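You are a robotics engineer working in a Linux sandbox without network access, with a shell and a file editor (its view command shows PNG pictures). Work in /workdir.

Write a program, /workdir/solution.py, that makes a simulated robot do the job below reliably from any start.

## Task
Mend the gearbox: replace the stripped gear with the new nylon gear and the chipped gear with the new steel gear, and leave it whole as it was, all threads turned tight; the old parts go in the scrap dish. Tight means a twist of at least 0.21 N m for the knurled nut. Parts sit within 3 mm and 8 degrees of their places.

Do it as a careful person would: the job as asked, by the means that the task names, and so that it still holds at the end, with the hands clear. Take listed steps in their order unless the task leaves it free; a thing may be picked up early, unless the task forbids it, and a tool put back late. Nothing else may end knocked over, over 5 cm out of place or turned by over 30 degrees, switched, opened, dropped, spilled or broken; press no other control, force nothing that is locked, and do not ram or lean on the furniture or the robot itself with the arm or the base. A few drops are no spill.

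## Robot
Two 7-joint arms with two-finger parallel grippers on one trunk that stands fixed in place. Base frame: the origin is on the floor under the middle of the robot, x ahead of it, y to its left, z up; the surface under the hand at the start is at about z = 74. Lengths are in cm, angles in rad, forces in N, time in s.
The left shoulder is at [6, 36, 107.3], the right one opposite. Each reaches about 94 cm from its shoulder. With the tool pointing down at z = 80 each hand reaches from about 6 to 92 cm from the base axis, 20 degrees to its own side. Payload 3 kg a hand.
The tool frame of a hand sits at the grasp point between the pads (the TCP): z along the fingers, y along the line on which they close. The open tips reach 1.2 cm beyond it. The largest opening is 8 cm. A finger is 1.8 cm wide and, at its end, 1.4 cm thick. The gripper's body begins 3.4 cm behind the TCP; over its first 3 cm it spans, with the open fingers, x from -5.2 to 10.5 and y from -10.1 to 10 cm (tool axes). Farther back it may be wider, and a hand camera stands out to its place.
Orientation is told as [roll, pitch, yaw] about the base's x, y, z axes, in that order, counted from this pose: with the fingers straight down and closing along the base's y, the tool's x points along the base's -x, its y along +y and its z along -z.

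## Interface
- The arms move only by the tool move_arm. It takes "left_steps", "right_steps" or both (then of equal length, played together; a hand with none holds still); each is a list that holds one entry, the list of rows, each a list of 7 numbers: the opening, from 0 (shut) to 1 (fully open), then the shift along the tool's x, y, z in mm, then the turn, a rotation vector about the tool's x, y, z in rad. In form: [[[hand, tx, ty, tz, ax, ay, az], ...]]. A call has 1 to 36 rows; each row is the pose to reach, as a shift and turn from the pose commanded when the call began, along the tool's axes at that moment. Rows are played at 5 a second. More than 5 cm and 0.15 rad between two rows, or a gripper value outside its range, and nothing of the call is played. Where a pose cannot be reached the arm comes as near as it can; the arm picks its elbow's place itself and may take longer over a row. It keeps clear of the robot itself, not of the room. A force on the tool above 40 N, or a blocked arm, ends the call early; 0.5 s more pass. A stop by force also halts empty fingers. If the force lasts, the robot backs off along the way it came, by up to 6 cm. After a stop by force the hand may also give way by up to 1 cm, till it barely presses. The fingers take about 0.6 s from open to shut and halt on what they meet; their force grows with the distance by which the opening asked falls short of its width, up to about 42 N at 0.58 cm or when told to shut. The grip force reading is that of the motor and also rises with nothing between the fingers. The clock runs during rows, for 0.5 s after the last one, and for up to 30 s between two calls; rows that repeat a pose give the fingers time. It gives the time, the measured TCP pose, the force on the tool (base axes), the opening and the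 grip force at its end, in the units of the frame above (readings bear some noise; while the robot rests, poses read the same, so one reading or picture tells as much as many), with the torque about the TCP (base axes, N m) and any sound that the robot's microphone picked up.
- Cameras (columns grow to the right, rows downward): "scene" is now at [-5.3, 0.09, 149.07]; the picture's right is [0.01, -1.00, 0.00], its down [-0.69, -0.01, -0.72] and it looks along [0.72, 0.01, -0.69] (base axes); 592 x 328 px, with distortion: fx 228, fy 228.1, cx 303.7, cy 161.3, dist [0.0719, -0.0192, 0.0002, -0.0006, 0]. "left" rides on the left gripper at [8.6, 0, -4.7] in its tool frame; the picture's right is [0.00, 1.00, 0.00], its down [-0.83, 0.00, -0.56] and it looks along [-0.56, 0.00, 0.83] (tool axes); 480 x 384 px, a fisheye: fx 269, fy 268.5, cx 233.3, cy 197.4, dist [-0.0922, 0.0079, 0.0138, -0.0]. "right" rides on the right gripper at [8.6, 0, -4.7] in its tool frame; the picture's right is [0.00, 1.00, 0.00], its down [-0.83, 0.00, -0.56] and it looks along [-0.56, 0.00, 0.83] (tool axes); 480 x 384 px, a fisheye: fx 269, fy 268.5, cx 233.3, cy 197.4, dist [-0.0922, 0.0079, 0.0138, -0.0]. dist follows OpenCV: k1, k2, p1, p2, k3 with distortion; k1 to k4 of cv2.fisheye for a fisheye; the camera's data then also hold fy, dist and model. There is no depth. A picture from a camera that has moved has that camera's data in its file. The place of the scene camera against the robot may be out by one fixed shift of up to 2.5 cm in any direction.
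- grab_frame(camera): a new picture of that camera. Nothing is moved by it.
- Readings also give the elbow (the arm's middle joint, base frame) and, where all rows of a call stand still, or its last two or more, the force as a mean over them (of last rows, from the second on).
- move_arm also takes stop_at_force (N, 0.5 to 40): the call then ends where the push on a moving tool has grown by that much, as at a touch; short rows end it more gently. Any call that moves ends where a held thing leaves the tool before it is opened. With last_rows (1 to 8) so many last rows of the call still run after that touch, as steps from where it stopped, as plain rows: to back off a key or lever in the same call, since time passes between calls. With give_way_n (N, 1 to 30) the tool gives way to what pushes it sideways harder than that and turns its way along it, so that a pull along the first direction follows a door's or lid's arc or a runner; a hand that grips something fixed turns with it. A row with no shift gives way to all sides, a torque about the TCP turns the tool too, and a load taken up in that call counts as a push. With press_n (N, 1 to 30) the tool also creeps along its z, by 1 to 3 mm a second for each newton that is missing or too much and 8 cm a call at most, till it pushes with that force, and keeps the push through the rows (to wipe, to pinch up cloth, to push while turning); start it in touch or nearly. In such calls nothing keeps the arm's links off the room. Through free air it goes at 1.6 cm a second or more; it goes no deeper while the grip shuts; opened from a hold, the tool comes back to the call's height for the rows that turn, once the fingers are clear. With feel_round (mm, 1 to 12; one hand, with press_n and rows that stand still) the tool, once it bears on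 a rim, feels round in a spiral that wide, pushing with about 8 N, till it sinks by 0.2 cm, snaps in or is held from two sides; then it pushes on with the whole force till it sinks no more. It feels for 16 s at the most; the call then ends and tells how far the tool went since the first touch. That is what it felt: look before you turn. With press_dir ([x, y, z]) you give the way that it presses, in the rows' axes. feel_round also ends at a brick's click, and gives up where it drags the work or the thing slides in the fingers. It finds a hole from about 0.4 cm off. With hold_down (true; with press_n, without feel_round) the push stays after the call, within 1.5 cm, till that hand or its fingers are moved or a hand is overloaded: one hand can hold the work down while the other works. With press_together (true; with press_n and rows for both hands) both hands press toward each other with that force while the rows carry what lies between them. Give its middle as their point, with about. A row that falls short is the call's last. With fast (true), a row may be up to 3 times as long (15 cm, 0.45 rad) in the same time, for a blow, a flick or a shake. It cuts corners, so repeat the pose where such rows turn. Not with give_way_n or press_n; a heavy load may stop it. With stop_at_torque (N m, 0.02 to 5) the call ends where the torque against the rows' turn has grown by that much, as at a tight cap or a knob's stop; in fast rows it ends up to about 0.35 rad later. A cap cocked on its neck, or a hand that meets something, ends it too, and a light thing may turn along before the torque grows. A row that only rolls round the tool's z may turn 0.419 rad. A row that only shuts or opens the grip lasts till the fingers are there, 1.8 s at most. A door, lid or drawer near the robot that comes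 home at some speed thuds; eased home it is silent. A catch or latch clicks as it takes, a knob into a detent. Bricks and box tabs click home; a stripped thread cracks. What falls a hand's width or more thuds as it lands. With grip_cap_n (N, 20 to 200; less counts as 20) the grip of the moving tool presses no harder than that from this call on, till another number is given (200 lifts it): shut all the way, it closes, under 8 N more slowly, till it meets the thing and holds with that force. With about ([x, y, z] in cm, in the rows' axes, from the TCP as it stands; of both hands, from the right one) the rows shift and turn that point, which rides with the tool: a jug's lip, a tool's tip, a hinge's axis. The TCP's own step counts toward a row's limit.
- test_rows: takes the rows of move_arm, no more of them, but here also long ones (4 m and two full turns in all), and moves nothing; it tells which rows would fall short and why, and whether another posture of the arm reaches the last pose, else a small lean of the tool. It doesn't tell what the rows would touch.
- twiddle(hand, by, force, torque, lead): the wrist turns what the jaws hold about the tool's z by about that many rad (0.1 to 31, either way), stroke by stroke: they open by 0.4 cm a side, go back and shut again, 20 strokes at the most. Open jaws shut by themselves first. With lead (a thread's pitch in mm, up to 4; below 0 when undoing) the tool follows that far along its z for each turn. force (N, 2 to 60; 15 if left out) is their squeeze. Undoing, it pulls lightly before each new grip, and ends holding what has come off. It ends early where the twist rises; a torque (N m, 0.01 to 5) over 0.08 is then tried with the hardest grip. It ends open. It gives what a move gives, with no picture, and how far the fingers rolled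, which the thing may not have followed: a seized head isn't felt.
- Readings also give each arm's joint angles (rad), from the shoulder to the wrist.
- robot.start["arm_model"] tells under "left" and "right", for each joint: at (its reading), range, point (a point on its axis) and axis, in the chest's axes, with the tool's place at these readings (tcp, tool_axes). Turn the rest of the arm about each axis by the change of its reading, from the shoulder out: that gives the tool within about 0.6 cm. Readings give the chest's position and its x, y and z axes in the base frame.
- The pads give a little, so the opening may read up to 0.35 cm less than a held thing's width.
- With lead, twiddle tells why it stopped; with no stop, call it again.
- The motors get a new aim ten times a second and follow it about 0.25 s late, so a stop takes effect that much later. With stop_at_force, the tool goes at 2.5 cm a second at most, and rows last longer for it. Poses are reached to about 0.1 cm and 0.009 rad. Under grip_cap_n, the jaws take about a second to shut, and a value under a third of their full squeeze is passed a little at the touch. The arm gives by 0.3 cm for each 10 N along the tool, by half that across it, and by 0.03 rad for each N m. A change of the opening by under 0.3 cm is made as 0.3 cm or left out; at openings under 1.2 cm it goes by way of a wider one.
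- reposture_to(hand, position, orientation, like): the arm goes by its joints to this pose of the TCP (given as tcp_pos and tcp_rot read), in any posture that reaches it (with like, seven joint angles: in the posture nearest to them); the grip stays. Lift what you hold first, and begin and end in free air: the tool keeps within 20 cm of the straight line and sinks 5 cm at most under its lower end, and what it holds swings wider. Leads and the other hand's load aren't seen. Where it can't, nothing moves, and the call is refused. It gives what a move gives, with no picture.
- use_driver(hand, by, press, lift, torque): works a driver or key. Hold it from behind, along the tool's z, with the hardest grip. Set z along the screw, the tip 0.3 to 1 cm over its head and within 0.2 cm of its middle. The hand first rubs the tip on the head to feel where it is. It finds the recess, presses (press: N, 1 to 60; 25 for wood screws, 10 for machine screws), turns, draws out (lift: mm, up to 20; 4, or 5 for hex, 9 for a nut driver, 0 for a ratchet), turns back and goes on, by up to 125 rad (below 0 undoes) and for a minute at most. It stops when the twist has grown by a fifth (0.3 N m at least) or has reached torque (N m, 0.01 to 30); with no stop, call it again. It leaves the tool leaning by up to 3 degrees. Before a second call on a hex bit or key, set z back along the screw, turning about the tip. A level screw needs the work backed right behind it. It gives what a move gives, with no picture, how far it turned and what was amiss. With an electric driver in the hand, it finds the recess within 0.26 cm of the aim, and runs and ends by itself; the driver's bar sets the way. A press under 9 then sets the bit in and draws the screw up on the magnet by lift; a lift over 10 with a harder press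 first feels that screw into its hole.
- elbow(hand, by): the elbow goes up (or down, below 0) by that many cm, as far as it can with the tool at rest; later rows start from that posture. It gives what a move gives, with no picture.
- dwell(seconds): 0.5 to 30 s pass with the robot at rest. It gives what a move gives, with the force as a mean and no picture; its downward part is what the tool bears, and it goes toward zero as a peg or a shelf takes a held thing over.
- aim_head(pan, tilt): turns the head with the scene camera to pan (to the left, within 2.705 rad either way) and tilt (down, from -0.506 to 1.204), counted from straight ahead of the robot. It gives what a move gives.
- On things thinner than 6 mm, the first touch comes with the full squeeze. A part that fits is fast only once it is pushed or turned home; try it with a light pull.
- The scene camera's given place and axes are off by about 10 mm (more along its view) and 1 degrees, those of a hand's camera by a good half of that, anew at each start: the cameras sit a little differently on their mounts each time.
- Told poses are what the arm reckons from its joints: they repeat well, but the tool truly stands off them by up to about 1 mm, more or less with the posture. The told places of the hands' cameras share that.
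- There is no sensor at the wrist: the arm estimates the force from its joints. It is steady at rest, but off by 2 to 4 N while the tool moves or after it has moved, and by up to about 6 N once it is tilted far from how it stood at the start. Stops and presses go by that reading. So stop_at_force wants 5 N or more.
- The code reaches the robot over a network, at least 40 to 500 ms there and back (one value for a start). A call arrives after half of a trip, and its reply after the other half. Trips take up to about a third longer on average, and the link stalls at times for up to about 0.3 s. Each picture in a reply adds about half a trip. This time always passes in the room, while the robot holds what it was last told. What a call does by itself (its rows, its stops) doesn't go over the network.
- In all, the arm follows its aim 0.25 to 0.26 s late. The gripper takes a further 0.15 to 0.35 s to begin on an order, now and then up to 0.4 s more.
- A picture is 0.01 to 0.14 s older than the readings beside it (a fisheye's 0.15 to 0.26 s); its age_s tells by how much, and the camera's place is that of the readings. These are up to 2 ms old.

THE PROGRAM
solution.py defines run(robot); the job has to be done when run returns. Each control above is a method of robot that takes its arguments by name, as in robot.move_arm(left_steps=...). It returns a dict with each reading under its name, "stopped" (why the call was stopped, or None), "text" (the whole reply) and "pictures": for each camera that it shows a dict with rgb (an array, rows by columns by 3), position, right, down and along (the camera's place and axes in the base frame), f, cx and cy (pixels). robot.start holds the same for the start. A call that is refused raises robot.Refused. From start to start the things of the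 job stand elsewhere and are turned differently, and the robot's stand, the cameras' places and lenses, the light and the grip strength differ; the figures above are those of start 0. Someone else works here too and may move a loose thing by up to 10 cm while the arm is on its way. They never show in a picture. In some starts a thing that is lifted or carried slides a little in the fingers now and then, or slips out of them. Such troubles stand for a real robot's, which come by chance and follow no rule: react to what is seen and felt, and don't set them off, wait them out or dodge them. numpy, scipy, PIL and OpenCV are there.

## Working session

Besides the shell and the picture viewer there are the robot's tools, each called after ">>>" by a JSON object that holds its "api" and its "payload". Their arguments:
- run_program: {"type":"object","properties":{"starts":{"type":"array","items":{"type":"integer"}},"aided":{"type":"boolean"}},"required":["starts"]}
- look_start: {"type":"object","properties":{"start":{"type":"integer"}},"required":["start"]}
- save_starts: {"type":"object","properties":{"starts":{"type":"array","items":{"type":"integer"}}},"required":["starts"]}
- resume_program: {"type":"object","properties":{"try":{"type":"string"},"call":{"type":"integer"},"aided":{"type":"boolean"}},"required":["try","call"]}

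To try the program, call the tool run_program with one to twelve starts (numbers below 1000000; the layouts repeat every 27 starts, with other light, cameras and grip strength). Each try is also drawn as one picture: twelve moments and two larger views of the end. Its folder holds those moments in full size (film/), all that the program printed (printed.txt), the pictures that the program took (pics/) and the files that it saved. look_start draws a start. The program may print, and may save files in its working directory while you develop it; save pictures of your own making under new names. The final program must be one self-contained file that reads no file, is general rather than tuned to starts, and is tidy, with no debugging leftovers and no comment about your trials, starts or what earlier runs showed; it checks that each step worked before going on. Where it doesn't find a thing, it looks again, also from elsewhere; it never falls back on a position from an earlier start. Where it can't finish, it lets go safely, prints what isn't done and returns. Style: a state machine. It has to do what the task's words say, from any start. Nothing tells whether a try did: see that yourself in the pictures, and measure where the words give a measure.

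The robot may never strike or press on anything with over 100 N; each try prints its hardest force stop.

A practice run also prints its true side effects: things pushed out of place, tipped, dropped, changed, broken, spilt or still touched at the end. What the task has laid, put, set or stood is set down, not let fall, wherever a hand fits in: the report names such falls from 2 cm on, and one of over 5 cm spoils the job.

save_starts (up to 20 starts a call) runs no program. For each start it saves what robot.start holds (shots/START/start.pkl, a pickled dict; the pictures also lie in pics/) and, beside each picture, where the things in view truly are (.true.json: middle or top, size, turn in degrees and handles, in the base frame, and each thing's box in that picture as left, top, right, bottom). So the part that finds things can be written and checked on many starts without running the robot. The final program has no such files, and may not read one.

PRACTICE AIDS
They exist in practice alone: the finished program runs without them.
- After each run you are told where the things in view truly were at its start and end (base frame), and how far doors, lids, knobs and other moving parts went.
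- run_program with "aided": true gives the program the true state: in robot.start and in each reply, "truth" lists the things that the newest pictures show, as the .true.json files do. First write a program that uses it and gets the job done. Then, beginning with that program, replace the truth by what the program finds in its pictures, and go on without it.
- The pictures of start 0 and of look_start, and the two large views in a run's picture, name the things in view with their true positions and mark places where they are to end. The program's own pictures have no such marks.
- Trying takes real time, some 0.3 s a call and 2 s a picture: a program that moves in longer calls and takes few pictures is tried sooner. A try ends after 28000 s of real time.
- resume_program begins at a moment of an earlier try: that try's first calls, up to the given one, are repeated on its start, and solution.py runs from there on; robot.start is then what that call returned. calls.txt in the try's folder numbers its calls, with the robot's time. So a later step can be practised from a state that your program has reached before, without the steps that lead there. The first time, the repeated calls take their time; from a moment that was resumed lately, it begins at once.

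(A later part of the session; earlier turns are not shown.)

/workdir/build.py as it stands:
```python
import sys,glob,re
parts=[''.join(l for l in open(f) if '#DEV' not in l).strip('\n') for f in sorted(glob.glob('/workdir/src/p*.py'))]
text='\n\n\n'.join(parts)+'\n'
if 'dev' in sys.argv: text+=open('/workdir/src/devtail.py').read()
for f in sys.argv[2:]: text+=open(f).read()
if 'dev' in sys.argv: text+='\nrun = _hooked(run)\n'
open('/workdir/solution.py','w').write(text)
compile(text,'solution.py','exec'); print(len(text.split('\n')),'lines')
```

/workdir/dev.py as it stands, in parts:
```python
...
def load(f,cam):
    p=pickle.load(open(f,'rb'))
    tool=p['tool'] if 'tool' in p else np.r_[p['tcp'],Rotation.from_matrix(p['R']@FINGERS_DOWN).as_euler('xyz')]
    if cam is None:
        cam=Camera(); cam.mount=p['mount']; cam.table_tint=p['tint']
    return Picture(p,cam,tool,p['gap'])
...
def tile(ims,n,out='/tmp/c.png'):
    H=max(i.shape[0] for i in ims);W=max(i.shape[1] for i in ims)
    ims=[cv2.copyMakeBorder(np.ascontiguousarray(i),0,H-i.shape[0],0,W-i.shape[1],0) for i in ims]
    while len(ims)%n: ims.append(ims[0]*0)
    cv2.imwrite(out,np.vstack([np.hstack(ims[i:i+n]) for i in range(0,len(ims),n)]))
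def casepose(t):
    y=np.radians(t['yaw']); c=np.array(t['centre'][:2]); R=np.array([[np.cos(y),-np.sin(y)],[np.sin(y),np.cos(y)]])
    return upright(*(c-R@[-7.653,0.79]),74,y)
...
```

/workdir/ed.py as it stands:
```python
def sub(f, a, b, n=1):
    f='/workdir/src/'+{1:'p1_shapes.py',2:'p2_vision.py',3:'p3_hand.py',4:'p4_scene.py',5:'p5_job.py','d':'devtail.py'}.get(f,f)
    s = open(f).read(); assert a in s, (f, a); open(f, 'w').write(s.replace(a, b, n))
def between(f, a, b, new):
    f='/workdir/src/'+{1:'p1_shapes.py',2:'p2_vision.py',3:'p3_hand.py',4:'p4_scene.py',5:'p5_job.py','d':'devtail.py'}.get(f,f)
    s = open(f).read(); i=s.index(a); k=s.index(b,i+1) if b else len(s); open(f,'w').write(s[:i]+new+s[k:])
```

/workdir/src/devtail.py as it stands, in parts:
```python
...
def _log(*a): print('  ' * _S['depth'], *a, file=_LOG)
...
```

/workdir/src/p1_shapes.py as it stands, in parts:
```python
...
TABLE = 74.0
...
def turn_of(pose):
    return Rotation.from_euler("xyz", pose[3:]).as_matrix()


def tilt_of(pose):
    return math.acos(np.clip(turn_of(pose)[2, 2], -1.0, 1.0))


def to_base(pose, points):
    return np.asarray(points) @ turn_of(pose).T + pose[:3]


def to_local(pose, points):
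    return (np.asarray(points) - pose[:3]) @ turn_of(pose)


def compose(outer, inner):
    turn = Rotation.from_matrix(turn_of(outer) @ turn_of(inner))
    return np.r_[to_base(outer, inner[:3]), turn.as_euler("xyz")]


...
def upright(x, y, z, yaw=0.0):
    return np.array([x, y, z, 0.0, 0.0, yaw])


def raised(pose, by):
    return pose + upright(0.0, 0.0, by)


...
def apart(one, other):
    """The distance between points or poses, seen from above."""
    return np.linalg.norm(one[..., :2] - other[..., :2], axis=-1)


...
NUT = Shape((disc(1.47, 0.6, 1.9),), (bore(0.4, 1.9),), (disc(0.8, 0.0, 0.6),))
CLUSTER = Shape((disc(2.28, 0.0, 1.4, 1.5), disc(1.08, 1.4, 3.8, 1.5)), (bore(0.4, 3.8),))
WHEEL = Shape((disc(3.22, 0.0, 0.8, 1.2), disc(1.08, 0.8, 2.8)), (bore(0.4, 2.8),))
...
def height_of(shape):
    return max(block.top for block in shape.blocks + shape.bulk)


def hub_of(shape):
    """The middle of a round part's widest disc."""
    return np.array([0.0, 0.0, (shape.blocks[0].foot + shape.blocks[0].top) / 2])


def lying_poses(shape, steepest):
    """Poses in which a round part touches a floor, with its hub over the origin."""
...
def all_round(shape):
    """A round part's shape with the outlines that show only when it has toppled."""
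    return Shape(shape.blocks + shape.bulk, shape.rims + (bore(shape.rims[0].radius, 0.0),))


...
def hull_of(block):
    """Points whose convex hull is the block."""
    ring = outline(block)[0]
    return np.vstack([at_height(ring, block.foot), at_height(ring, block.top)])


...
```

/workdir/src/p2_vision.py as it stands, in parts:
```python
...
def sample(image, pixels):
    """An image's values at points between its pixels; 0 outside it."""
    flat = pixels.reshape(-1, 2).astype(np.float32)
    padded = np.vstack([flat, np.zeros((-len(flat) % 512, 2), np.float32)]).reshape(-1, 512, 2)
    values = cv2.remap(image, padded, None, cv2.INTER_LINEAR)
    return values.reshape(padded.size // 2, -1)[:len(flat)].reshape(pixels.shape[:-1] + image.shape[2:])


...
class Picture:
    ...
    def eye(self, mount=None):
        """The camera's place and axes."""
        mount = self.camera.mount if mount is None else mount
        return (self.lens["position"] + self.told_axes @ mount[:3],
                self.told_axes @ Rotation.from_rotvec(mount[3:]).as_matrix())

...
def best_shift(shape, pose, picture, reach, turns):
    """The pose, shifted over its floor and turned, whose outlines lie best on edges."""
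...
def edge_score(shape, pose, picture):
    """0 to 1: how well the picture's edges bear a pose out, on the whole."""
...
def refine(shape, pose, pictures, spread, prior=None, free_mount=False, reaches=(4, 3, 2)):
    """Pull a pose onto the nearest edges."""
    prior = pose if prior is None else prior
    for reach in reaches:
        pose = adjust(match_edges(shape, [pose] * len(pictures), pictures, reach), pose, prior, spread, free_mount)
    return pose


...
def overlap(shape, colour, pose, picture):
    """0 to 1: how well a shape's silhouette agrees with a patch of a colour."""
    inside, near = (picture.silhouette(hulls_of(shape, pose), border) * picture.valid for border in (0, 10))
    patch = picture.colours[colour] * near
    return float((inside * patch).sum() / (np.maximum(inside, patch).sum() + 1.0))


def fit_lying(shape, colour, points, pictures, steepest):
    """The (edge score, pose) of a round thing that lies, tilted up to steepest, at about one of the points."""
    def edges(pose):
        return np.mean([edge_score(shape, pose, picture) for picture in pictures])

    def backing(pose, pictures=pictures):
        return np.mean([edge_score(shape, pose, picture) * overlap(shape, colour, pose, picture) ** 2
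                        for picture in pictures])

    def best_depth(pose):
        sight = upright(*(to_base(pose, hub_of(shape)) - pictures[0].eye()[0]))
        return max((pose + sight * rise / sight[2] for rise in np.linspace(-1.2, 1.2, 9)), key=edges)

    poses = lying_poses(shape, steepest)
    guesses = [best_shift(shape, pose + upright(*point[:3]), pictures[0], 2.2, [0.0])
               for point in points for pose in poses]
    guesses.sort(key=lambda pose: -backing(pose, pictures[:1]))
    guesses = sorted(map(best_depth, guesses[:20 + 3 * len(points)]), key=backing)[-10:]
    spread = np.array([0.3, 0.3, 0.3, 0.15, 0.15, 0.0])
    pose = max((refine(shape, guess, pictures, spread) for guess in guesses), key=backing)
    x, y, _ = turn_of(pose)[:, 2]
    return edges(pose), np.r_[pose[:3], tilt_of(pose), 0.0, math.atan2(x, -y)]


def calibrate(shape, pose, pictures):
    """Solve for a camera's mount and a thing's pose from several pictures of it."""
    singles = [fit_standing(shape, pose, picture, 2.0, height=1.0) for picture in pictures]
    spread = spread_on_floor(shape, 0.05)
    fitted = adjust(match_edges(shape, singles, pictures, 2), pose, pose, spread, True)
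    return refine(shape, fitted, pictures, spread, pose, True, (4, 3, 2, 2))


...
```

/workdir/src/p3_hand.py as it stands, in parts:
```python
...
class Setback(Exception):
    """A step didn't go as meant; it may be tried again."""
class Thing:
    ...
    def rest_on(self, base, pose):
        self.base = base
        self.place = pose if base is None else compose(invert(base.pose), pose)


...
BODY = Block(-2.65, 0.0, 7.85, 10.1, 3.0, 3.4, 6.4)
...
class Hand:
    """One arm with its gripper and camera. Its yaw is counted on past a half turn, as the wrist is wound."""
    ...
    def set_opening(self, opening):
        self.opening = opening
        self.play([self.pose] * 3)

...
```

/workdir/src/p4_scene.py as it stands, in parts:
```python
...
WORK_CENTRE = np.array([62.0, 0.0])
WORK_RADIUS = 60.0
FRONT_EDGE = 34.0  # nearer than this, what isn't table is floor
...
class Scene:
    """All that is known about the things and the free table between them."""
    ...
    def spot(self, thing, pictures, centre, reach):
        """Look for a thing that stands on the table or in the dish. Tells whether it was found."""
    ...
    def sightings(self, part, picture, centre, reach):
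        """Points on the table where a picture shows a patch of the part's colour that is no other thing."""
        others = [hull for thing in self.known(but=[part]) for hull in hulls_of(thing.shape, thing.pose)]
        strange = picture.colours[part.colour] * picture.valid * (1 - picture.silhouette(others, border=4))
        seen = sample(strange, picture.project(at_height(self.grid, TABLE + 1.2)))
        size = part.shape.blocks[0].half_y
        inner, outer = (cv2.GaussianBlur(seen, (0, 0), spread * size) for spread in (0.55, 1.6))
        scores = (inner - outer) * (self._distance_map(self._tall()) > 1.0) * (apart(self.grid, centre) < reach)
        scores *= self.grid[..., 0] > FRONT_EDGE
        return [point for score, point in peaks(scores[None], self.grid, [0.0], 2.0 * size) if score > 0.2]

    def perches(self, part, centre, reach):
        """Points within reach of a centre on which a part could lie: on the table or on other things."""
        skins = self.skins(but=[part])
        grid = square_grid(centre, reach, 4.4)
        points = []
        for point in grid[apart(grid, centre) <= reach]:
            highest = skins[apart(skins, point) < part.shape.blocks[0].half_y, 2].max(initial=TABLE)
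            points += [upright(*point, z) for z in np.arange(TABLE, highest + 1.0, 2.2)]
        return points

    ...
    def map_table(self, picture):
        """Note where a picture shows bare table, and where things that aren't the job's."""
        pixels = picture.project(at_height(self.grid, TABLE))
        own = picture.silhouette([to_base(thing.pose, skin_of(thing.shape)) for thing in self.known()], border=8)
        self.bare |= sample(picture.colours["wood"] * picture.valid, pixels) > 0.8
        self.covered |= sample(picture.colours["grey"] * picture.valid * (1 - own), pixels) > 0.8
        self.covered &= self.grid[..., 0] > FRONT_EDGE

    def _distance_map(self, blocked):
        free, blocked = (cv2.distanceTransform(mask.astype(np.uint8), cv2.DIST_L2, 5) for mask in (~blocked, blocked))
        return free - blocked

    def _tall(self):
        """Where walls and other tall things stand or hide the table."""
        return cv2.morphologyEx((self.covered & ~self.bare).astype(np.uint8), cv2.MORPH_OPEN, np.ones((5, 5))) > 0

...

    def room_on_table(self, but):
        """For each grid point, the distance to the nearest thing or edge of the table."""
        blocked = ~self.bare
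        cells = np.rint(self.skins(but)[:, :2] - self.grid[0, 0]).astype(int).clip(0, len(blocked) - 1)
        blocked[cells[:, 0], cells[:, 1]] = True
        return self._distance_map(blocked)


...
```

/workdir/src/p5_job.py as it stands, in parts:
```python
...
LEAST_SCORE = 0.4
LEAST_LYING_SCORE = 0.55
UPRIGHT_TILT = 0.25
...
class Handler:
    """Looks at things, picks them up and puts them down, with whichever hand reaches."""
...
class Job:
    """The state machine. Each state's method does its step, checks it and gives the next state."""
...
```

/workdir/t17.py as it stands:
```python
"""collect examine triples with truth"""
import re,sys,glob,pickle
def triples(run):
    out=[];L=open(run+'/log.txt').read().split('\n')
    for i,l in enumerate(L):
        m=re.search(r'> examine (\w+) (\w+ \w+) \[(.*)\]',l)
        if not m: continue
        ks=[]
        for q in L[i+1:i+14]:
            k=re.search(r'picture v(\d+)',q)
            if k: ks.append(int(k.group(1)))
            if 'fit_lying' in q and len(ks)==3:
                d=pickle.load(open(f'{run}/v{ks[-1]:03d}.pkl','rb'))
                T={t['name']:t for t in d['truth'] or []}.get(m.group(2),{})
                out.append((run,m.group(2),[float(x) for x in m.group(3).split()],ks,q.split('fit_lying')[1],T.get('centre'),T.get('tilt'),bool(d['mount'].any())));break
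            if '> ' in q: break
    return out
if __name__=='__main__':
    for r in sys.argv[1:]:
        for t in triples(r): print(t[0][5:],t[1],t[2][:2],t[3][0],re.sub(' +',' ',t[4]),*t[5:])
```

```bash
cd /workdir; nproc; cat > t22.py <<'E'
"""edge score of fit_lying on stored examine triples"""
from dev import *
from t17 import triples
from multiprocessing import Pool
SH={'knurled nut':(NUT,'gold'),'nylon gear':(CLUSTER,'grey'),'stripped gear':(CLUSTER,'gold'),'steel gear':(WHEEL,'grey'),'chipped gear':(WHEEL,'grey')}
def one(t):
    run,name,pt,ks,old,c,tilt,cal=t
    vs=[load(f'{run}/v{k:03d}.pkl',None) for k in ks]; vs=vs[::-1]
    shape,col=SH[name]; shape=all_round(shape)
    s,q=fit_lying(shape,col,[np.array(pt)],vs,math.pi)
    m=to_base(q,[0,0,height_of(shape)/2]); ov=np.mean([overlap(shape,col,q,v) for v in vs])
    d=np.linalg.norm(np.array(c[:2])-pt[:2]) if c else 99
    return f"{run[5:]} {name} {ks[0]} seed off {d:.1f} edge {s:.2f} ov {ov:.2f} tilt {np.degrees(q[3]):.0f}/{tilt} err {(m-c).round(1) if c else None} {cal}"
if __name__=='__main__':
    cv2.setNumThreads(1)
    T=[t for r in sorted(glob.glob('runs/03[0-6]_*')) if os.path.exists(r+'/log.txt') for t in triples(r)]
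    seen=set(); U=[]
    for t in T:
        key=(t[0],t[1],round(t[2][0]/3),round(t[2][1]/3),t[6])
        if key not in seen: seen.add(key); U.append(t)
    with Pool(2) as p:
        for l in p.imap(one,U): print(l,flush=True)
E
timeout 560 python3 t22.py 2>&1 | cut -c1-150
```

```text
2
030_start1 knurled nut 16 seed off 0.3 edge 0.78 ov 0.94 tilt 179/180 err [ 0.1 -0.1 -0. ] True
030_start1 knurled nut 20 seed off 0.7 edge 0.56 ov 0.88 tilt 89/90 err [-0.1 -0.  -1. ] False
030_start1 knurled nut 24 seed off 0.1 edge 0.69 ov 0.92 tilt 90/90 err [ 0.1 -0.1 -0. ] True
030_start1 knurled nut 28 seed off 0.8 edge 0.88 ov 0.84 tilt 10/0 err [ 0.2 -0.1 -0.9] False
030_start1 knurled nut 32 seed off 0.3 edge 0.75 ov 0.95 tilt 43/43 err [ 0.1 -0.  -0.2] True
030_start1 knurled nut 42 seed off 99.0 edge 0.78 ov 0.93 tilt 178/None err None True
030_start1 knurled nut 46 seed off 0.7 edge 0.72 ov 0.85 tilt 89/90 err [-0.1 -0.  -1. ] False
030_start1 knurled nut 54 seed off 0.8 edge 0.91 ov 0.79 tilt 38/42 err [-0.1  0.1 -1. ] False
030_start1 knurled nut 58 seed off 0.6 edge 0.66 ov 0.88 tilt 47/47 err [ 0.  -0.  -0.9] False
030_start1 knurled nut 66 seed off 0.9 edge 0.82 ov 0.86 tilt 43/42 err [ 0.  0. -1.] False
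030_start1 knurled nut 70 seed off 0.7 edge 0.86 ov 0.85 tilt 10/0 err [ 0.1 -0.1 -0.9] False
030_start1 knurled nut 74 seed off 0.6 edge 0.86 ov 0.85 tilt 10/0 err [ 0.1 -0.  -0.9] False
030_start37 knurled nut 67 seed off 0.2 edge 0.78 ov 0.93 tilt 178/180 err [0.  0.1 0. ] True
031_start1 knurled nut 16 seed off 0.3 edge 0.58 ov 0.92 tilt 90/90 err [-0.  -0.1  0. ] True
031_start1 knurled nut 20 seed off 0.2 edge 0.89 ov 0.95 tilt 3/0 err [ 0.2 -0.1 -0.1] True
031_start1 knurled nut 36 seed off 0.1 edge 0.64 ov 0.92 tilt 73/72 err [-0.  -0.1 -0. ] True
031_start9 knurled nut 16 seed off 99.0 edge 0.78 ov 0.92 tilt 178/None err None True
031_start9 knurled nut 20 seed off 0.4 edge 0.61 ov 0.90 tilt 90/90 err [0.  0.1 0. ] True
031_start9 knurled nut 24 seed off 0.1 edge 0.88 ov 0.94 tilt 2/0 err [ 0. -0. -0.] True
031_start9 knurled nut 30 seed off 0.4 edge 0.64 ov 0.88 tilt 91/90 err [ 0.  0. -0.] True
031_start9 knurled nut 34 seed off 0.2 edge 0.88 ov 0.94 tilt 3/0 err [ 0.1  0.  -0.1] True
031_start9 nylon gear 41 seed off 0.1 edge 0.69 ov 0.85 tilt 1/0 err [-0.  -0.1 -0. ] True
031_start9 nylon gear 51 seed off 0.1 edge 0.69 ov 0.85 tilt 0/0 err [-0.   0.  -0.1] True
032_start18 nylon gear 15 seed off 0.7 edge 0.58 ov 0.76 tilt 110/118 err [-0.4  0.   0. ] True
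032_start18 nylon gear 19 seed off 0.2 edge 0.75 ov 0.85 tilt 2/0 err [-0.1  0.   0. ] True
032_start18 steel gear 29 seed off 0.8 edge 0.69 ov 0.91 tilt 139/138 err [-0.   0.   0.1] True
032_start18 steel gear 33 seed off 0.2 edge 0.65 ov 0.93 tilt 2/0 err [0.1 0.  0.1] True
032_start18 knurled nut 38 seed off 0.2 edge 0.84 ov 0.91 tilt 42/42 err [-0. -0. -0.] True
032_start18 knurled nut 42 seed off 0.2 edge 0.87 ov 0.95 tilt 3/0 err [-0.   0.1  0. ] True
032_start9 steel gear 16 seed off 1.2 edge 0.66 ov 0.75 tilt 140/138 err [ 0.1  0.  -0.1] True
032_start9 steel gear 20 seed off 0.1 edge 0.70 ov 0.89 tilt 2/0 err [ 0.1 -0.1 -0.1] True
032_start9 knurled nut 25 seed off 0.3 edge 0.90 ov 0.95 tilt 2/0 err [ 0.  0. -0.] True
032_start9 nylon gear 49 seed off 0.6 edge 0.64 ov 0.84 tilt 90/90 err [ 0.1 -0.1 -0.1] True
032_start9 nylon gear 53 seed off 0.1 edge 0.71 ov 0.84 tilt 0/0 err [ 0. -0. -0.] True
033_start20 nylon gear 15 seed off 0.1 edge 0.74 ov 0.85 tilt 1/0 err [-0.1 -0.  -0. ] True
033_start20 steel gear 20 seed off 0.9 edge 0.73 ov 0.89 tilt 139/138 err [-0.1  0.  -0.1] True
033_start20 steel gear 24 seed off 1.1 edge 0.75 ov 0.89 tilt 140/138 err [-0.1  0.  -0. ] True
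033_start20 steel gear 28 seed off 0.2 edge 0.75 ov 0.87 tilt 1/0 err [-0.1 -0.1 -0.1] True
033_start20 knurled nut 33 seed off 0.2 edge 0.77 ov 0.94 tilt 42/42 err [-0.1 -0.   0. ] True
033_start20 knurled nut 37 seed off 0.2 edge 0.92 ov 0.95 tilt 1/0 err [-0. -0. -0.] True
033_start24 nylon gear 15 seed off 0.8 edge 0.73 ov 0.87 tilt 119/118 err [-0.  -0.1  0.1] True
033_start24 nylon gear 19 seed off 0.1 edge 0.71 ov 0.87 tilt 0/0 err [ 0. -0.  0.] True
033_start24 steel gear 30 seed off 1.0 edge 0.68 ov 0.92 tilt 179/180 err [-0.  0. -0.] True
033_start24 steel gear 34 seed off 99.0 edge 0.68 ov 0.92 tilt 179/None err None True
033_start24 steel gear 38 seed off 1.2 edge 0.69 ov 0.92 tilt 139/138 err [-0.   0.  -0.1] True
033_start24 steel gear 42 seed off 0.4 edge 0.67 ov 0.93 tilt 176/180 err [ 0.   0.  -0.1] True
033_start24 steel gear 46 seed off 1.4 edge 0.57 ov 0.88 tilt 139/138 err [-0. -0. -0.] True
033_start24 steel gear 50 seed off 0.1 edge 0.64 ov 0.93 tilt 1/0 err [ 0.   0.  -0.1] True
033_start24 knurled nut 55 seed off 0.1 edge 0.90 ov 0.94 tilt 1/0 err [ 0. -0.  0.] True
033_start24 knurled nut 60 seed off 0.1 edge 0.90 ov 0.71 tilt 42/42 err [-0. -0.  0.] True
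033_start24 knurled nut 64 seed off 0.1 edge 0.90 ov 0.95 tilt 3/0 err [ 0.1 -0.   0.1] True
034_start26 chipped gear 19 seed off 22.6 edge 0.47 ov 0.53 tilt 102/138 err [ 3.8 20.4  2.5] True
034_start26 chipped gear 22 seed off 20.9 edge 0.38 ov 0.59 tilt 137/138 err [18.1 12.   1.1] True
034_start26 chipped gear 25 seed off 15.3 edge 0.48 ov 0.44 tilt 73/138 err [ 6.  16.4  1.5] True
034_start26 chipped gear 30 seed off 20.6 edge 0.50 ov 0.53 tilt 106/138 err [ 3.9 20.8  2.2] True
034_start26 chipped gear 33 seed off 14.7 edge 0.62 ov 0.52 tilt 34/138 err [12.2 -1.3  1.7] True
034_start26 chipped gear 36 seed off 19.2 edge 0.46 ov 0.54 tilt 149/138 err [15.6  9.  -0.8] True
034_start26 chipped gear 59 seed off 22.5 edge 0.46 ov 0.56 tilt 119/138 err [ 3.8 19.6  1.5] True
034_start26 chipped gear 76 seed off 17.8 edge 0.43 ov 0.54 tilt 149/138 err [15.6  8.8 -0.6] True
034_start4 steel gear 46 seed off 0.1 edge 0.68 ov 0.92 tilt 1/0 err [ 0.1  0.  -0. ] True
034_start6 nylon gear 32 seed off 0.0 edge 0.69 ov 0.88 tilt 0/0 err [ 0. -0. -0.] True
034_start8 knurled nut 14 seed off 0.0 edge 0.87 ov 0.95 tilt 3/0 err [0. 0. 0.] True
034_start8 knurled nut 59 seed off 0.3 edge 0.68 ov 0.87 tilt 91/90 err [-0.1 -0.   0. ] True
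034_start8 knurled nut 63 seed off 0.1 edge 0.91 ov 0.95 tilt 3/0 err [0. 0. 0.] True
034_start8 knurled nut 70 seed off 0.1 edge 0.91 ov 0.95 tilt 2/0 err [0. 0. 0.] True
```

```bash
cd /workdir; cat > /tmp/edit2.py <<'E'
import sys; sys.path.insert(0,'/workdir')
from ed import *
between(2, 'def fit_lying(', 'def calibrate(', '''def fit_lying(shape, colour, points, pictures, steepest):
    """The (score, pose) of a round thing that lies, tilted up to steepest, at about one of the points."""
    def edges(pose):
        return np.mean([edge_score(shape, pose, picture) for picture in pictures])

    def backing(pose, pictures=pictures):
        return np.mean([edge_score(shape, pose, picture) * overlap(shape, colour, pose, picture) ** 2
                        for picture in pictures])

    def best_depth(pose):
        sight = upright(*(to_base(pose, hub_of(shape)) - pictures[0].eye()[0]))
        return max((pose + sight * rise / sight[2] for rise in np.linspace(-1.2, 1.2, 9)), key=edges)

    guesses = [best_shift(shape, pose + point, pictures[0], 2.2, [0.0])
               for pose, point in product(lying_poses(shape, steepest), points)]
    guesses.sort(key=lambda pose: -backing(pose, pictures[:1]))
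    guesses = sorted(map(best_depth, guesses[:20 + 3 * len(points)]), key=backing)[-10:]
    spread = np.array([0.3, 0.3, 0.3, 0.15, 0.15, 0.0])
    pose = max((refine(shape, guess, pictures, spread) for guess in guesses), key=backing)
    x, y, _ = turn_of(pose)[:, 2]
    score = 0.7 * edges(pose) + 0.3 * np.mean([overlap(shape, colour, pose, picture) for picture in pictures])
    return score, np.r_[pose[:3], tilt_of(pose), 0.0, math.atan2(x, -y)]


''')
sub(5, 'LEAST_LYING_SCORE = 0.55', 'LEAST_LYING_SCORE = 0.57')
between(4, '    def _tall(self', '    def room_on_table', '''    def room_from_walls(self, points):
        """How far points lie from walls and other tall things, and from what these hide, seen from above."""
        tall = cv2.morphologyEx((self.covered & ~self.bare).astype(np.uint8), cv2.MORPH_OPEN, np.ones((5, 5)))
        return sample(self._distance_map(tall > 0), (points[..., :2] - self.grid[0, 0])[..., ::-1])

    def leeway(self, pose):
        """How far a gripper's body stays from tall things."""
        return float(self.room_from_walls(to_base(pose, hull_of(BODY))).min())

''')
between(4, '        scores = (inner - outer)', '        return [point for score', '''        scores = (inner - outer) * (apart(self.grid, centre) < reach) * (self.grid[..., 0] > FRONT_EDGE)
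        scores *= self.room_from_walls(self.grid) > 1.0
''')
sub(4, 'for point in grid[apart(grid, centre) <= reach]:', 'for point in grid[(apart(grid, centre) <= reach) & ((self.room_from_walls(grid) > 0.0) | (not reach))]:')
E
python3 /tmp/edit2.py; cat > t23.py <<'E'
"""offline scene from a run's pictures"""
from dev import *
from p5_job import *
NAMES={'cover':'gearbox cover'}
def scene_of(run):
    sc=Scene(); cams={}
    vs=[load(f'runs/{run}/v{k:03d}.pkl',None) for k in (1,2,3,4)]
    for t in (sc.case,sc.dish,sc.steel,sc.nylon): assert sc.spot(t,vs,WORK_CENTRE,WORK_RADIUS)
    for v in vs: sc.map_table(v)
    return sc
def set_truth(sc,f):
    T={}
    k=int(f[-7:-4])
    for j in range(1,k+1):
        for t in pickle.load(open(f[:-7]+f'{j:03d}.pkl','rb'))['truth'] or []: T[t['name']]=t
    sc.case.rest_on(None,casepose(T['gear case']))
    for th in sc.things[1:]:
        t=T.get(NAMES.get(th.name,th.name))
        if not t: continue
        y=np.radians(t['yaw']); q=upright(*t['centre'][:2],t['foot_top_z'][0],y)
        if th is sc.cover: q=compose(q,upright(1.9,-0.3,0))
        on=isinstance(th,Part) and apart(q,compose(sc.case.pose,th.seat))<0.5
        th.rest_on(sc.case if on else None,q)
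    return T
if __name__=='__main__':
    run='034_start26'; sc=scene_of(run)
    for k in [18,28,29,39,40,41,42,43,44,45,46,47,48]:
        f=f'runs/{run}/v{k:03d}.pkl'; T=set_truth(sc,f); v=load(f,None)
        print(k,v.tool[[0,1,2,5]].round(1),T['chipped gear']['centre'],[p[:2] for p in sc.sightings(sc.chipped,v,np.array([65,5.2]),50)],[p[:2] for p in sc.sightings(sc.stripped,v,np.array([65,5.2]),50)])
    im=np.dstack([sc.bare*255,(sc.room_from_walls(sc.grid)<1)*255,sc.covered*120]).astype(np.uint8)[::-1,::-1]
    tile([cv2.resize(im,None,fx=3,fy=3,interpolation=0),load(f'runs/{run}/v018.pkl',None).lens['rgb'][::-1,::-1,::-1]],2)
E
python3 t23.py
```

```text
18 [65.   5.2 93.1 -0.5] [69.1, -3.4, 75.8] [array([69., -4.]), array([98., 29.]), array([ 93., -19.])] []
28 [64.9  5.2 93.2  0.3] [69.1, -3.4, 75.8] [array([ 99., -19.]), array([105., -23.]), array([70., -3.])] []
29 [65.1  5.2 93.1 -1.3] [69.1, -3.4, 75.8] [array([69., -4.]), array([102., -10.]), array([ 83., -15.])] []
39 [ 69.9   5.2 104.   -0.5] [69.1, -3.4, 75.8] [array([69., -4.]), array([99., 29.]), array([ 89., -16.])] []
40 [ 65.    5.2 104.1   0.3] [69.1, -3.4, 75.8] [array([69., -4.]), array([104., -20.]), array([ 97., -18.])] []
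41 [ 65.    5.2 104.   -1.3] [69.1, -3.4, 75.8] [array([ 90., -18.]), array([69., -4.]), array([107., -18.])] []
42 [ 54.   22.1 114.    0. ] [69.1, -3.4, 75.8] [array([102., -25.]), array([ 96., -21.]), array([69., -4.])] []
43 [ 35.   31.1 104.    0. ] [69.1, -3.4, 75.8] [array([69., -5.]), array([84., 13.]), array([99.,  3.])] []
44 [ 54. -22. 114.   0.] [69.1, -3.4, 75.8] [array([70., -3.]), array([100.,  33.]), array([94., 29.])] []
45 [ 35.  -31.  103.9  -0. ] [69.1, -3.4, 75.8] [array([ 88., -14.]), array([107., -21.]), array([107., -11.])] []
46 [ 61.9   3.8 112.   -0.4] [69.1, -3.4, 75.8] [array([69., -4.]), array([ 89., -15.]), array([101.,  29.])] []
47 [ 35.   31.  103.9  -0. ] [69.1, -3.4, 75.8] [array([70., -5.]), array([84., 13.]), array([99.,  3.])] []
48 [ 62.   -4.  112.1   0.4] [69.1, -3.4, 75.8] [array([69., -4.]), array([102., -15.]), array([99., 31.])] []
```

View /tmp/c.png

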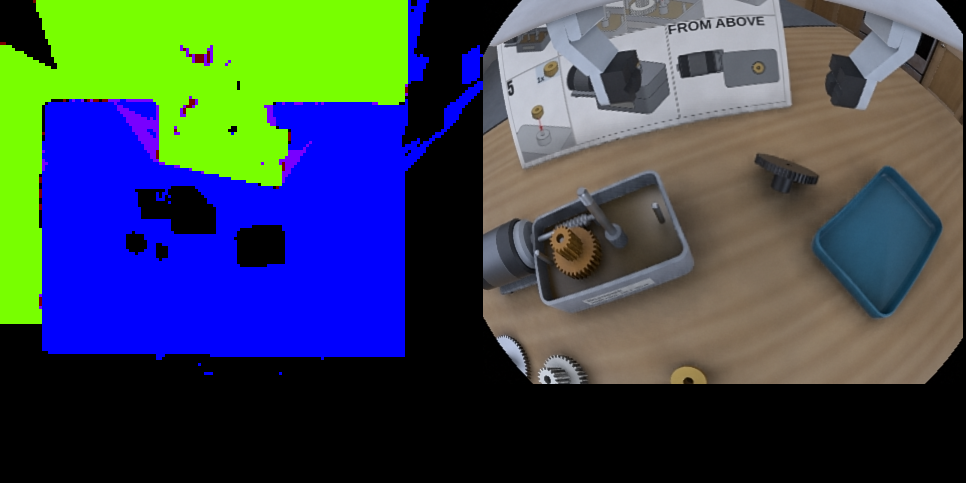

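```bash
cd /workdir; cat > e11.py <<'E'

# practice: parts are let fall on purpose while carried over and near the case
_run0 = run
def run(robot):
    job = Job(robot); sc = job.scene
    rng = np.random.default_rng(int(robot.start['left_tcp_pos'][0] * 100) + SEED)
    plan = {}
    play = Hand.play
    travel = Handler.travel
    state = dict(travel=False)
    def trav(self, hand, aim):
        state['travel'] = True
        try: return travel(self, hand, aim)
        finally: state['travel'] = False
    def dropping(self, poses, **options):
        part = self.load
        if part and state['travel'] and not part.astray and not options:
            key = (part.name, sc.nylon.base is sc.case and part in (sc.nut, sc.cover))
            if key not in plan: plan[key] = rng.uniform(*RANGE) if rng.random() < CHANCE else None
            d = plan[key]
            if d is not None:
                seat = compose(sc.case.pose, part.seat)
                path = [self.pose] + list(poses); r = [apart(p, seat) for p in path]
                for i in range(len(poses)):
                    if (r[i] - d) * (r[i + 1] - d) < 0:
                        plan[key] = None
                        at = path[i] + (path[i + 1] - path[i]) * (d - r[i]) / (r[i + 1] - r[i])
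                        play(self, list(poses[:i]) + [at, at])
                        _log('DROP', part.name, 'at', to_local(sc.case.pose, part.pose[:3]))
                        self.load = None; self.set_opening(self.gap + 1.2); self.robot.dwell(seconds=1.5)
                        self.play([raised(self.pose, 1.0)] * 2)
                        self.load = part; self.set_opening(0.0)
                        self.load = None; part.rest_on(None, upright(*self.pose[:2], TABLE, 0)); part.astray = True
                        raise Setback('dropped, but still something in the fingers')
        return play(self, poses, **options)
    Hand.play = dropping; Handler.travel = trav
    job.run()
E
cat > e11a.py <<'E'
SEED=0; RANGE=(1.0, 7.0); CHANCE=0.5
E
python3 build.py dev e11a.py e11.py
```

```text
1843 lines
```

>>> {"api": "run_program", "payload": {"starts": [1,3,9,10,16,21], "aided": true}}

```text
start 1: the program ran to its end; ended at 730 s after 353 calls; force stops 0; side effects: gb stripped gear was dropped, not set down; picture: runs/040_start1/film.png
truly, at the start (base frame, cm): gear case middle [69.2, -6.1, 79.6], turned -113.0 degrees; nylon gear middle [58.7, 15.2, 75.9], turned -125.0 degrees; steel gear middle [67.5, 23.9, 75.4], turned -85.0 degrees; gearbox cover middle [66.6, -11.3, 81.2], turned -113.0 degrees; knurled nut middle [65.5, -12.9, 84.7], turned -113.0 degrees; scrap top [68.0, -33.0, 74.4], turned -90.0 degrees; scrap dish middle [68.0, -33.0, 75.1], turned -90.0 degrees
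truly, at the end (base frame, cm): gear case middle [69.2, -6.3, 79.6], turned -113.0 degrees; nylon gear middle [58.7, 15.2, 75.9], turned -125.0 degrees; steel gear middle [67.5, 23.9, 75.4], turned -85.0 degrees; gearbox cover middle [43.3, -25.4, 76.6], turned -22.0 degrees; knurled nut middle [51.1, -9.0, 74.9], turned -41.0 degrees; stripped gear middle [67.7, -17.4, 79.5], turned -78.0 degrees; chipped gear middle [64.7, -33.1, 75.8], turned -133.0 degrees; scrap top [68.0, -33.0, 74.4], turned -90.0 degrees; scrap dish middle [68.0, -33.0, 75.1], turned -90.0 degrees
REMOVE_COVER: the cover slipped out of the fingers
SCRAP_STRIPPED_GEAR: the stripped gear slipped out of the fingers
SCRAP_STRIPPED_GEAR: the fingers missed the stripped gear
SCRAP_STRIPPED_GEAR: can't find the stripped gear
SCRAP_STRIPPED_GEAR: can't find the stripped gear
SCRAP_STRIPPED_GEAR: can't find the stripped gear
SCRAP_STRIPPED_GEAR: the fingers missed the stripped gear
Not done: SCRAP_STRIPPED_GEAR, FIT_NYLON_GEAR, FIT_STEEL_GEAR, FIT_COVER, START_NUT, TIGHTEN_NUT, CHECK_SCRAP

start 3: the program ran to its end; ended at 681 s after 312 calls; force stops 0; side effects: gb stripped gear was dropped, not set down; picture: runs/040_start3/film.png
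truly, at the start (base frame, cm): gear case middle [77.0, 11.5, 79.6], turned -127.0 degrees; nylon gear middle [53.0, 13.5, 75.9], turned -130.0 degrees; steel gear middle [72.8, 29.2, 75.4], turned -105.0 degrees; gearbox cover middle [73.1, 7.2, 81.2], turned -127.0 degrees; knurled nut middle [71.7, 5.9, 84.7], turned -127.0 degrees; scrap top [69.7, -17.6, 74.4], turned -125.0 degrees; scrap dish middle [69.7, -17.6, 75.1], turned -125.0 degrees
truly, at the end (base frame, cm): gear case middle [77.0, 11.5, 79.6], turned -128.0 degrees; nylon gear middle [53.0, 13.5, 75.9], turned -130.0 degrees; steel gear middle [72.8, 29.2, 75.4], turned -105.0 degrees; gearbox cover middle [56.1, 26.9, 76.6], turned -128.0 degrees; knurled nut middle [56.9, -2.0, 74.9], turned -40.0 degrees; stripped gear middle [72.9, 8.9, 79.1], turned 7.0 degrees; chipped gear middle [67.3, -15.8, 75.8], turned -165.0 degrees; scrap top [69.7, -17.6, 74.4], turned -125.0 degrees
SCRAP_CHIPPED_GEAR: the chipped gear slipped out of the fingers
SCRAP_STRIPPED_GEAR: the stripped gear slipped out of the fingers
SCRAP_STRIPPED_GEAR: can't find the stripped gear
SCRAP_STRIPPED_GEAR: something is in the way at the stripped gear
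SCRAP_STRIPPED_GEAR: something is in the way at the stripped gear
SCRAP_STRIPPED_GEAR: something is in the way at the stripped gear
SCRAP_STRIPPED_GEAR: something is in the way at the stripped gear
Not done: SCRAP_STRIPPED_GEAR, FIT_NYLON_GEAR, FIT_STEEL_GEAR, FIT_COVER, START_NUT, TIGHTEN_NUT, CHECK_SCRAP

start 9: the program ran to its end; ended at 1407 s after 641 calls; force stops 0; side effects: none; picture: runs/040_start9/film.png
truly, at the start (base frame, cm): gear case middle [69.3, 28.0, 79.6], turned -80.0 degrees; nylon gear middle [54.8, 22.9, 75.9], turned -68.0 degrees; steel gear middle [61.4, 33.4, 75.4], turned -101.0 degrees; gearbox cover middle [69.8, 22.2, 81.2], turned -80.0 degrees; knurled nut middle [69.9, 20.3, 84.7], turned -80.0 degrees; scrap top [63.0, -28.0, 74.4], turned -90.0 degrees; scrap dish middle [63.0, -28.0, 75.1], turned -90.0 degrees; leaflet middle [91.7, -1.4, 87.3], turned -96.0 degrees
truly, at the end (base frame, cm): gear case middle [69.3, 28.0, 79.6], turned -80.0 degrees; gearbox cover middle [69.9, 22.2, 81.2], turned -80.0 degrees; knurled nut middle [69.9, 20.3, 84.7], turned -48.0 degrees; stripped gear middle [66.1, -30.2, 76.3], turned -103.0 degrees; chipped gear middle [59.9, -27.8, 75.8], turned 104.0 degrees; scrap top [63.0, -28.0, 74.4], turned -90.0 degrees; scrap dish middle [63.0, -28.0, 75.1], turned -90.0 degrees
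REMOVE_NUT: the knurled nut slipped out of the fingers
SCRAP_CHIPPED_GEAR: the chipped gear slipped out of the fingers
SCRAP_STRIPPED_GEAR: the stripped gear slipped out of the fingers
The nut has taken a twist of 0.45 N m.
The gearbox is mended.

start 10: the program ran to its end; ended at 1121 s after 567 calls; force stops 0; side effects: none; picture: runs/040_start10/film.png
truly, at the start (base frame, cm): gear case middle [60.6, -1.3, 79.6], turned -126.0 degrees; nylon gear middle [63.7, 20.6, 75.9], turned -123.0 degrees; steel gear middle [66.2, 29.9, 75.4], turned -85.0 degrees; gearbox cover middle [56.8, -5.7, 81.2], turned -126.0 degrees; knurled nut middle [55.5, -7.0, 84.7], turned -126.0 degrees; scrap top [63.0, -28.0, 74.4], turned -90.0 degrees; scrap dish middle [63.0, -28.0, 75.1], turned -90.0 degrees
truly, at the end (base frame, cm): gear case middle [60.5, -1.4, 79.6], turned -126.0 degrees; gearbox cover middle [56.6, -5.7, 81.2], turned -126.0 degrees; knurled nut middle [55.3, -7.1, 84.7], turned 17.0 degrees; stripped gear middle [66.2, -30.2, 76.3], turned -109.0 degrees; chipped gear middle [59.8, -28.0, 75.8], turned -148.0 degrees; scrap top [63.0, -28.0, 74.4], turned -90.0 degrees; scrap dish middle [63.0, -28.0, 75.1], turned -90.0 degrees
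FIT_NYLON_GEAR: the nylon gear slipped out of the fingers
FIT_COVER: the cover slipped out of the fingers
START_NUT: the knurled nut slipped out of the fingers
The nut has taken a twist of 0.32 N m.
The gearbox is mended.

start 16: the program ran to its end; ended at 1253 s after 1023 calls; force stops 0; side effects: none; picture: runs/040_start16/film.png
truly, at the start (base frame, cm): gear case middle [73.5, 11.8, 79.6], turned -85.0 degrees; nylon gear middle [58.8, 15.3, 75.9], turned -98.0 degrees; steel gear middle [60.3, 25.7, 75.4], turned -80.0 degrees; gearbox cover middle [73.5, 6.1, 81.2], turned -85.0 degrees; knurled nut middle [73.4, 4.1, 84.7], turned -85.0 degrees; scrap top [68.0, -33.0, 74.4], turned -90.0 degrees; scrap dish middle [68.0, -33.0, 75.1], turned -90.0 degrees
truly, at the end (base frame, cm): gear case middle [73.5, 11.8, 79.6], turned -85.0 degrees; nylon gear middle [70.8, 7.0, 79.7], turned -93.0 degrees; steel gear middle [60.3, 25.7, 75.4], turned -80.0 degrees; gearbox cover middle [58.5, -2.7, 76.6], turned 107.0 degrees; knurled nut middle [46.0, 1.1, 74.9], turned -42.0 degrees; stripped gear middle [71.0, -35.3, 76.3], turned 160.0 degrees; chipped gear middle [64.7, -33.0, 75.8], turned 23.0 degrees; scrap top [68.0, -33.0, 74.4], turned -90.0 degrees; scrap dish middle [68.0, -33.0, 75.1], turned -90.0 degrees
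REMOVE_NUT: the knurled nut slipped out of the fingers
REMOVE_COVER: the cover slipped out of the fingers
SCRAP_CHIPPED_GEAR: the chipped gear slipped out of the fingers
FIT_NYLON_GEAR: the nylon gear slipped out of the fingers
FIT_NYLON_GEAR: can't get a grip on the nylon gear as it lies
FIT_NYLON_GEAR: can't get a grip on the nylon gear as it lies
FIT_NYLON_GEAR: can't get a grip on the nylon gear as it lies
FIT_NYLON_GEAR: can't get a grip on the nylon gear as it lies
FIT_NYLON_GEAR: can't get a grip on the nylon gear as it lies
Not done: FIT_NYLON_GEAR, FIT_STEEL_GEAR, FIT_COVER, START_NUT, TIGHTEN_NUT, CHECK_SCRAP

start 21: the program ran to its end; ended at 1919 s after 927 calls; force stops 0; side effects: none; picture: runs/040_start21/film.png
truly, at the start (base frame, cm): gear case middle [69.8, -11.0, 79.6], turned -130.0 degrees; nylon gear middle [55.8, 12.3, 75.9], turned -121.0 degrees; steel gear middle [71.2, 23.5, 75.4], turned -93.0 degrees; gearbox cover middle [65.7, -15.1, 81.2], turned -130.0 degrees; knurled nut middle [64.3, -16.3, 84.7], turned -130.0 degrees; scrap top [63.0, -33.0, 74.4], turned -90.0 degrees; scrap dish middle [63.0, -33.0, 75.1], turned -90.0 degrees
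truly, at the end (base frame, cm): gear case middle [69.8, -11.0, 79.6], turned -130.0 degrees; nylon gear middle [66.3, -13.9, 81.0], turned -157.0 degrees; steel gear middle [71.2, 23.5, 75.4], turned -93.0 degrees; gearbox cover middle [45.1, -16.9, 76.6], turned -130.0 degrees; knurled nut middle [53.9, -5.9, 74.9], turned -86.0 degrees; stripped gear middle [66.2, -35.2, 76.3], turned 104.0 degrees; chipped gear middle [59.8, -33.0, 75.8], turned -146.0 degrees; scrap top [63.0, -33.0, 74.4], turned -90.0 degrees; scrap dish middle [63.0, -33.0, 75.1], turned -90.0 degrees
REMOVE_NUT: the knurled nut slipped out of the fingers
REMOVE_NUT: can't find the knurled nut
SCRAP_STRIPPED_GEAR: the stripped gear slipped out of the fingers
SCRAP_STRIPPED_GEAR: can't find the stripped gear
SCRAP_STRIPPED_GEAR: can't find the stripped gear
SCRAP_STRIPPED_GEAR: can't find the stripped gear
SCRAP_STRIPPED_GEAR: can't find the stripped gear
FIT_NYLON_GEAR: the nylon gear slipped out of the fingers
FIT_NYLON_GEAR: can't get a grip on the nylon gear as it lies
FIT_NYLON_GEAR: the fingers missed the nylon gear
FIT_NYLON_GEAR: something is in the way at the nylon gear
FIT_NYLON_GEAR: the fingers missed the nylon gear
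FIT_NYLON_GEAR: something is in the way at the nylon gear
Not done: FIT_NYLON_GEAR, FIT_STEEL_GEAR, FIT_COVER, START_NUT, TIGHTEN_NUT, CHECK_SCRAP
```

```bash
cd /workdir; cat > lg3.sh <<'E'
#!/bin/bash
# recovery digest
grep "DROP\|SETBACK\|= fit_lying\|  is \|= choose_grip\|> examine\|> rescue\|Traceback\|= twist_on\|force'.*row\|REFUSED" runs/$1/log.txt | awk '/DROP|slipped/{f=1} /> (remove|scrap|fit|start)_/{f=0} f' | grep -v "#[0-9]" | sed "s/ \+/ /g; s/np.float64//g; s/array//g; s/\[ /[/g" | cut -c1-${2:-170}
E
chmod +x lg3.sh; for s in 1 3; do echo "=== $s"; ./lg3.sh 040_start$s | head -60; done
```

```text
=== 1
 DROP cover at [4.26 -3.33 12.71]
 SETBACK the cover slipped out of the fingers
 > examine cover [59. -17. 74. 0. 0. 0.] 5.0
 = fit_lying 0.67 [62.68 -15.46 78.17 0.69 0. -1.69] 17 seeds
 > examine cover [59.98 -15.13 81.5 ] 0.0
 = fit_lying 0.65 [63.08 -15.25 78.54 0.79 0. -1.62] 4 seeds
 is cover on None [63.08 -15.25 78.54 0.77 0.21 -1.83] ERR [2.09 -0.12 4.64] tilt 0.79 yaw 0.140 
 > rescue cover
 = choose_grip Grip(pose=([59.69, -15.19, 82.29, 0.23, -0.37, -0.35]), width=3.56, lean=(0.39269908169872414), tilt=(0.0))
 > examine cover [46. -26. 74. 0. 0. 0.] 5.0
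 = fit_lying 0.67 [44.36 -26.84 73.92 0.15 0. 2.11] 5 seeds
 > examine cover [44.9 -26.51 78.18] 0.0
 = fit_lying 0.68 [45. -26.46 73.83 0.01 0. 2.06] 1 seeds
 is cover on None [44.98 -26.4 74. 0. 0. -0.39] ERR [0.04 -0.01 0. ] tilt 0.00 yaw -0.004 
 is chipped gear on right [65.51 -13.15 85.56 -0. -0. -1.99] ERR [0.01 -0.05 -0.04] tilt 0.00 -0.04999999999999871
 is stripped gear on right [67.27 -9.04 80.92 0. 0. -1.98] ERR [-0.03 -0.14 0.02] tilt 0.00 0.05000000000000138
 DROP stripped gear at [-0.22 1.92 12.61]
 SETBACK the stripped gear slipped out of the fingers
 is stripped gear on gear case [67.26 -9. 76.85 0. 0. -1.98] ERR [-0.44 8.4 0.55] tilt 1.38 
 SETBACK the fingers missed the stripped gear
 > examine stripped gear [71. -20. 74. 0. 0. 0.] 0.0
 = fit_lying 0.3 [69.35 -17.64 75.87 0.99 0. -1.35] 1 seeds
 > examine stripped gear [67.24 -9.03 76.85 0. 0. -1.98] 9.0
 = fit_lying 0.54 [66.15 -16.59 78.8 1.39 0. 0.99] 42 seeds
 SETBACK can't find the stripped gear
 > examine stripped gear [71. -20. 74. 0. 0. 0.] 0.0
 = fit_lying 0.34 [69.23 -17.7 76.12 1.03 0. -1.27] 1 seeds
 > examine stripped gear [67.24 -9.03 76.85 0. 0. -1.98] 9.0
 = fit_lying 0.54 [66.13 -16.52 78.96 1.38 0. 1. ] 42 seeds
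 > examine stripped gear [76. -17. 74. 0. 0. 0.] 0.0
 = fit_lying 0.07 [74.02 -17.14 77.4 1.63 0. -1.51] 1 seeds
 SETBACK can't find the stripped gear
 > examine stripped gear [71. -20. 74. 0. 0. 0.] 0.0
 = fit_lying 0.33 [68.28 -18.74 77.44 1.29 0. -3.09] 1 seeds
 > examine stripped gear [67.24 -9.03 76.85 0. 0. -1.98] 9.0
 = fit_lying 0.47 [65.86 -16.18 79.52 1.53 0. 0.96] 42 seeds
 > examine stripped gear [76. -16. 74. 0. 0. 0.] 0.0
 = fit_lying 0.03 [77.34 -17.45 76.43 0.51 0. -2.76] 1 seeds
 SETBACK can't find the stripped gear
 is stripped gear on gear case [67.24 -9.03 76.9 0. 0. -1.98] ERR [-0.46 8.37 0.6 ] tilt 1.38 
 SETBACK the fingers missed the stripped gear
=== 3
 DROP chipped gear at [4.38 -3.29 12.6 ]
 SETBACK the chipped gear slipped out of the fingers
 > examine chipped gear [66. 1. 74. 0. 0. 0.] 0.0
 = fit_lying 0.49 [66.85 3.44 78.92 0.44 0. -2.72] 4 seeds
 > examine chipped gear [66.45 4.44 74. 0. 0. -2.42] 9.0
 = fit_lying 0.71 [66.42 4.46 78.52 0.01 0. -2.63] 37 seeds
 > examine chipped gear [66.42 4.46 78.92] 0.0
 = fit_lying 0.69 [66.42 4.5 78.61 0.02 0. -1.89] 3 seeds
 is chipped gear on None [66.42 4.5 78.61 0.02 0. -1.89] ERR [0.02 0. 0.01] tilt 0.00 
 > rescue chipped gear
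 = choose_grip Grip(pose=([66.38, 4.55, 79.41, 0.01, -0.15, -0.85]), width=6.44, lean=(-0.1308996938995747), tilt=(0.0))
 > examine chipped gear [46. 1. 74. 0. 0. 0.] 0.0
 = fit_lying 0.74 [46.2 0.98 73.96 0.02 0. -1.88] 1 seeds
 is chipped gear on None [46.2 0.98 74. 0. 0. -1.88] ERR [0.1 -0.02 0. ] tilt 0.00 
 is chipped gear on right [46.15 0.93 75.44 -0. 0. -1.88] ERR [-0.05 0.03 0.04] tilt 0.00 -0.1499999999999988
 is stripped gear on left [74.39 9.42 80.94 -0. 0. -2.23] ERR [-0.01 0.02 -0.06] tilt 0.00 1.3322676295501878e-15
 DROP stripped gear at [-1.71 -1.63 12.6 ]
 SETBACK the stripped gear slipped out of the fingers
 > examine stripped gear [71.47 8.28 74. 0. 0. -2.32] 9.0
 = fit_lying 0.5 [73.15 7.2 78.81 1.48 0. -3.03] 41 seeds
 SETBACK can't find the stripped gear
 is stripped gear on gear case [74.41 9.48 76.85 0. 0. -2.23] ERR [1.41 0.48 0.55] tilt 1.57 
 SETBACK something is in the way at the stripped gear
 is stripped gear on gear case [74.39 9.45 76.85 0. 0. -2.23] ERR [1.39 0.45 0.55] tilt 1.57 
 SETBACK something is in the way at the stripped gear
 is stripped gear on gear case [74.41 9.49 76.85 0. 0. -2.23] ERR [1.41 0.49 0.55] tilt 1.57 
 SETBACK something is in the way at the stripped gear
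 is stripped gear on gear case [74.39 9.48 76.85 0. 0. -2.23] ERR [1.49 0.58 0.55] tilt 1.57 
 SETBACK something is in the way at the stripped gear
```

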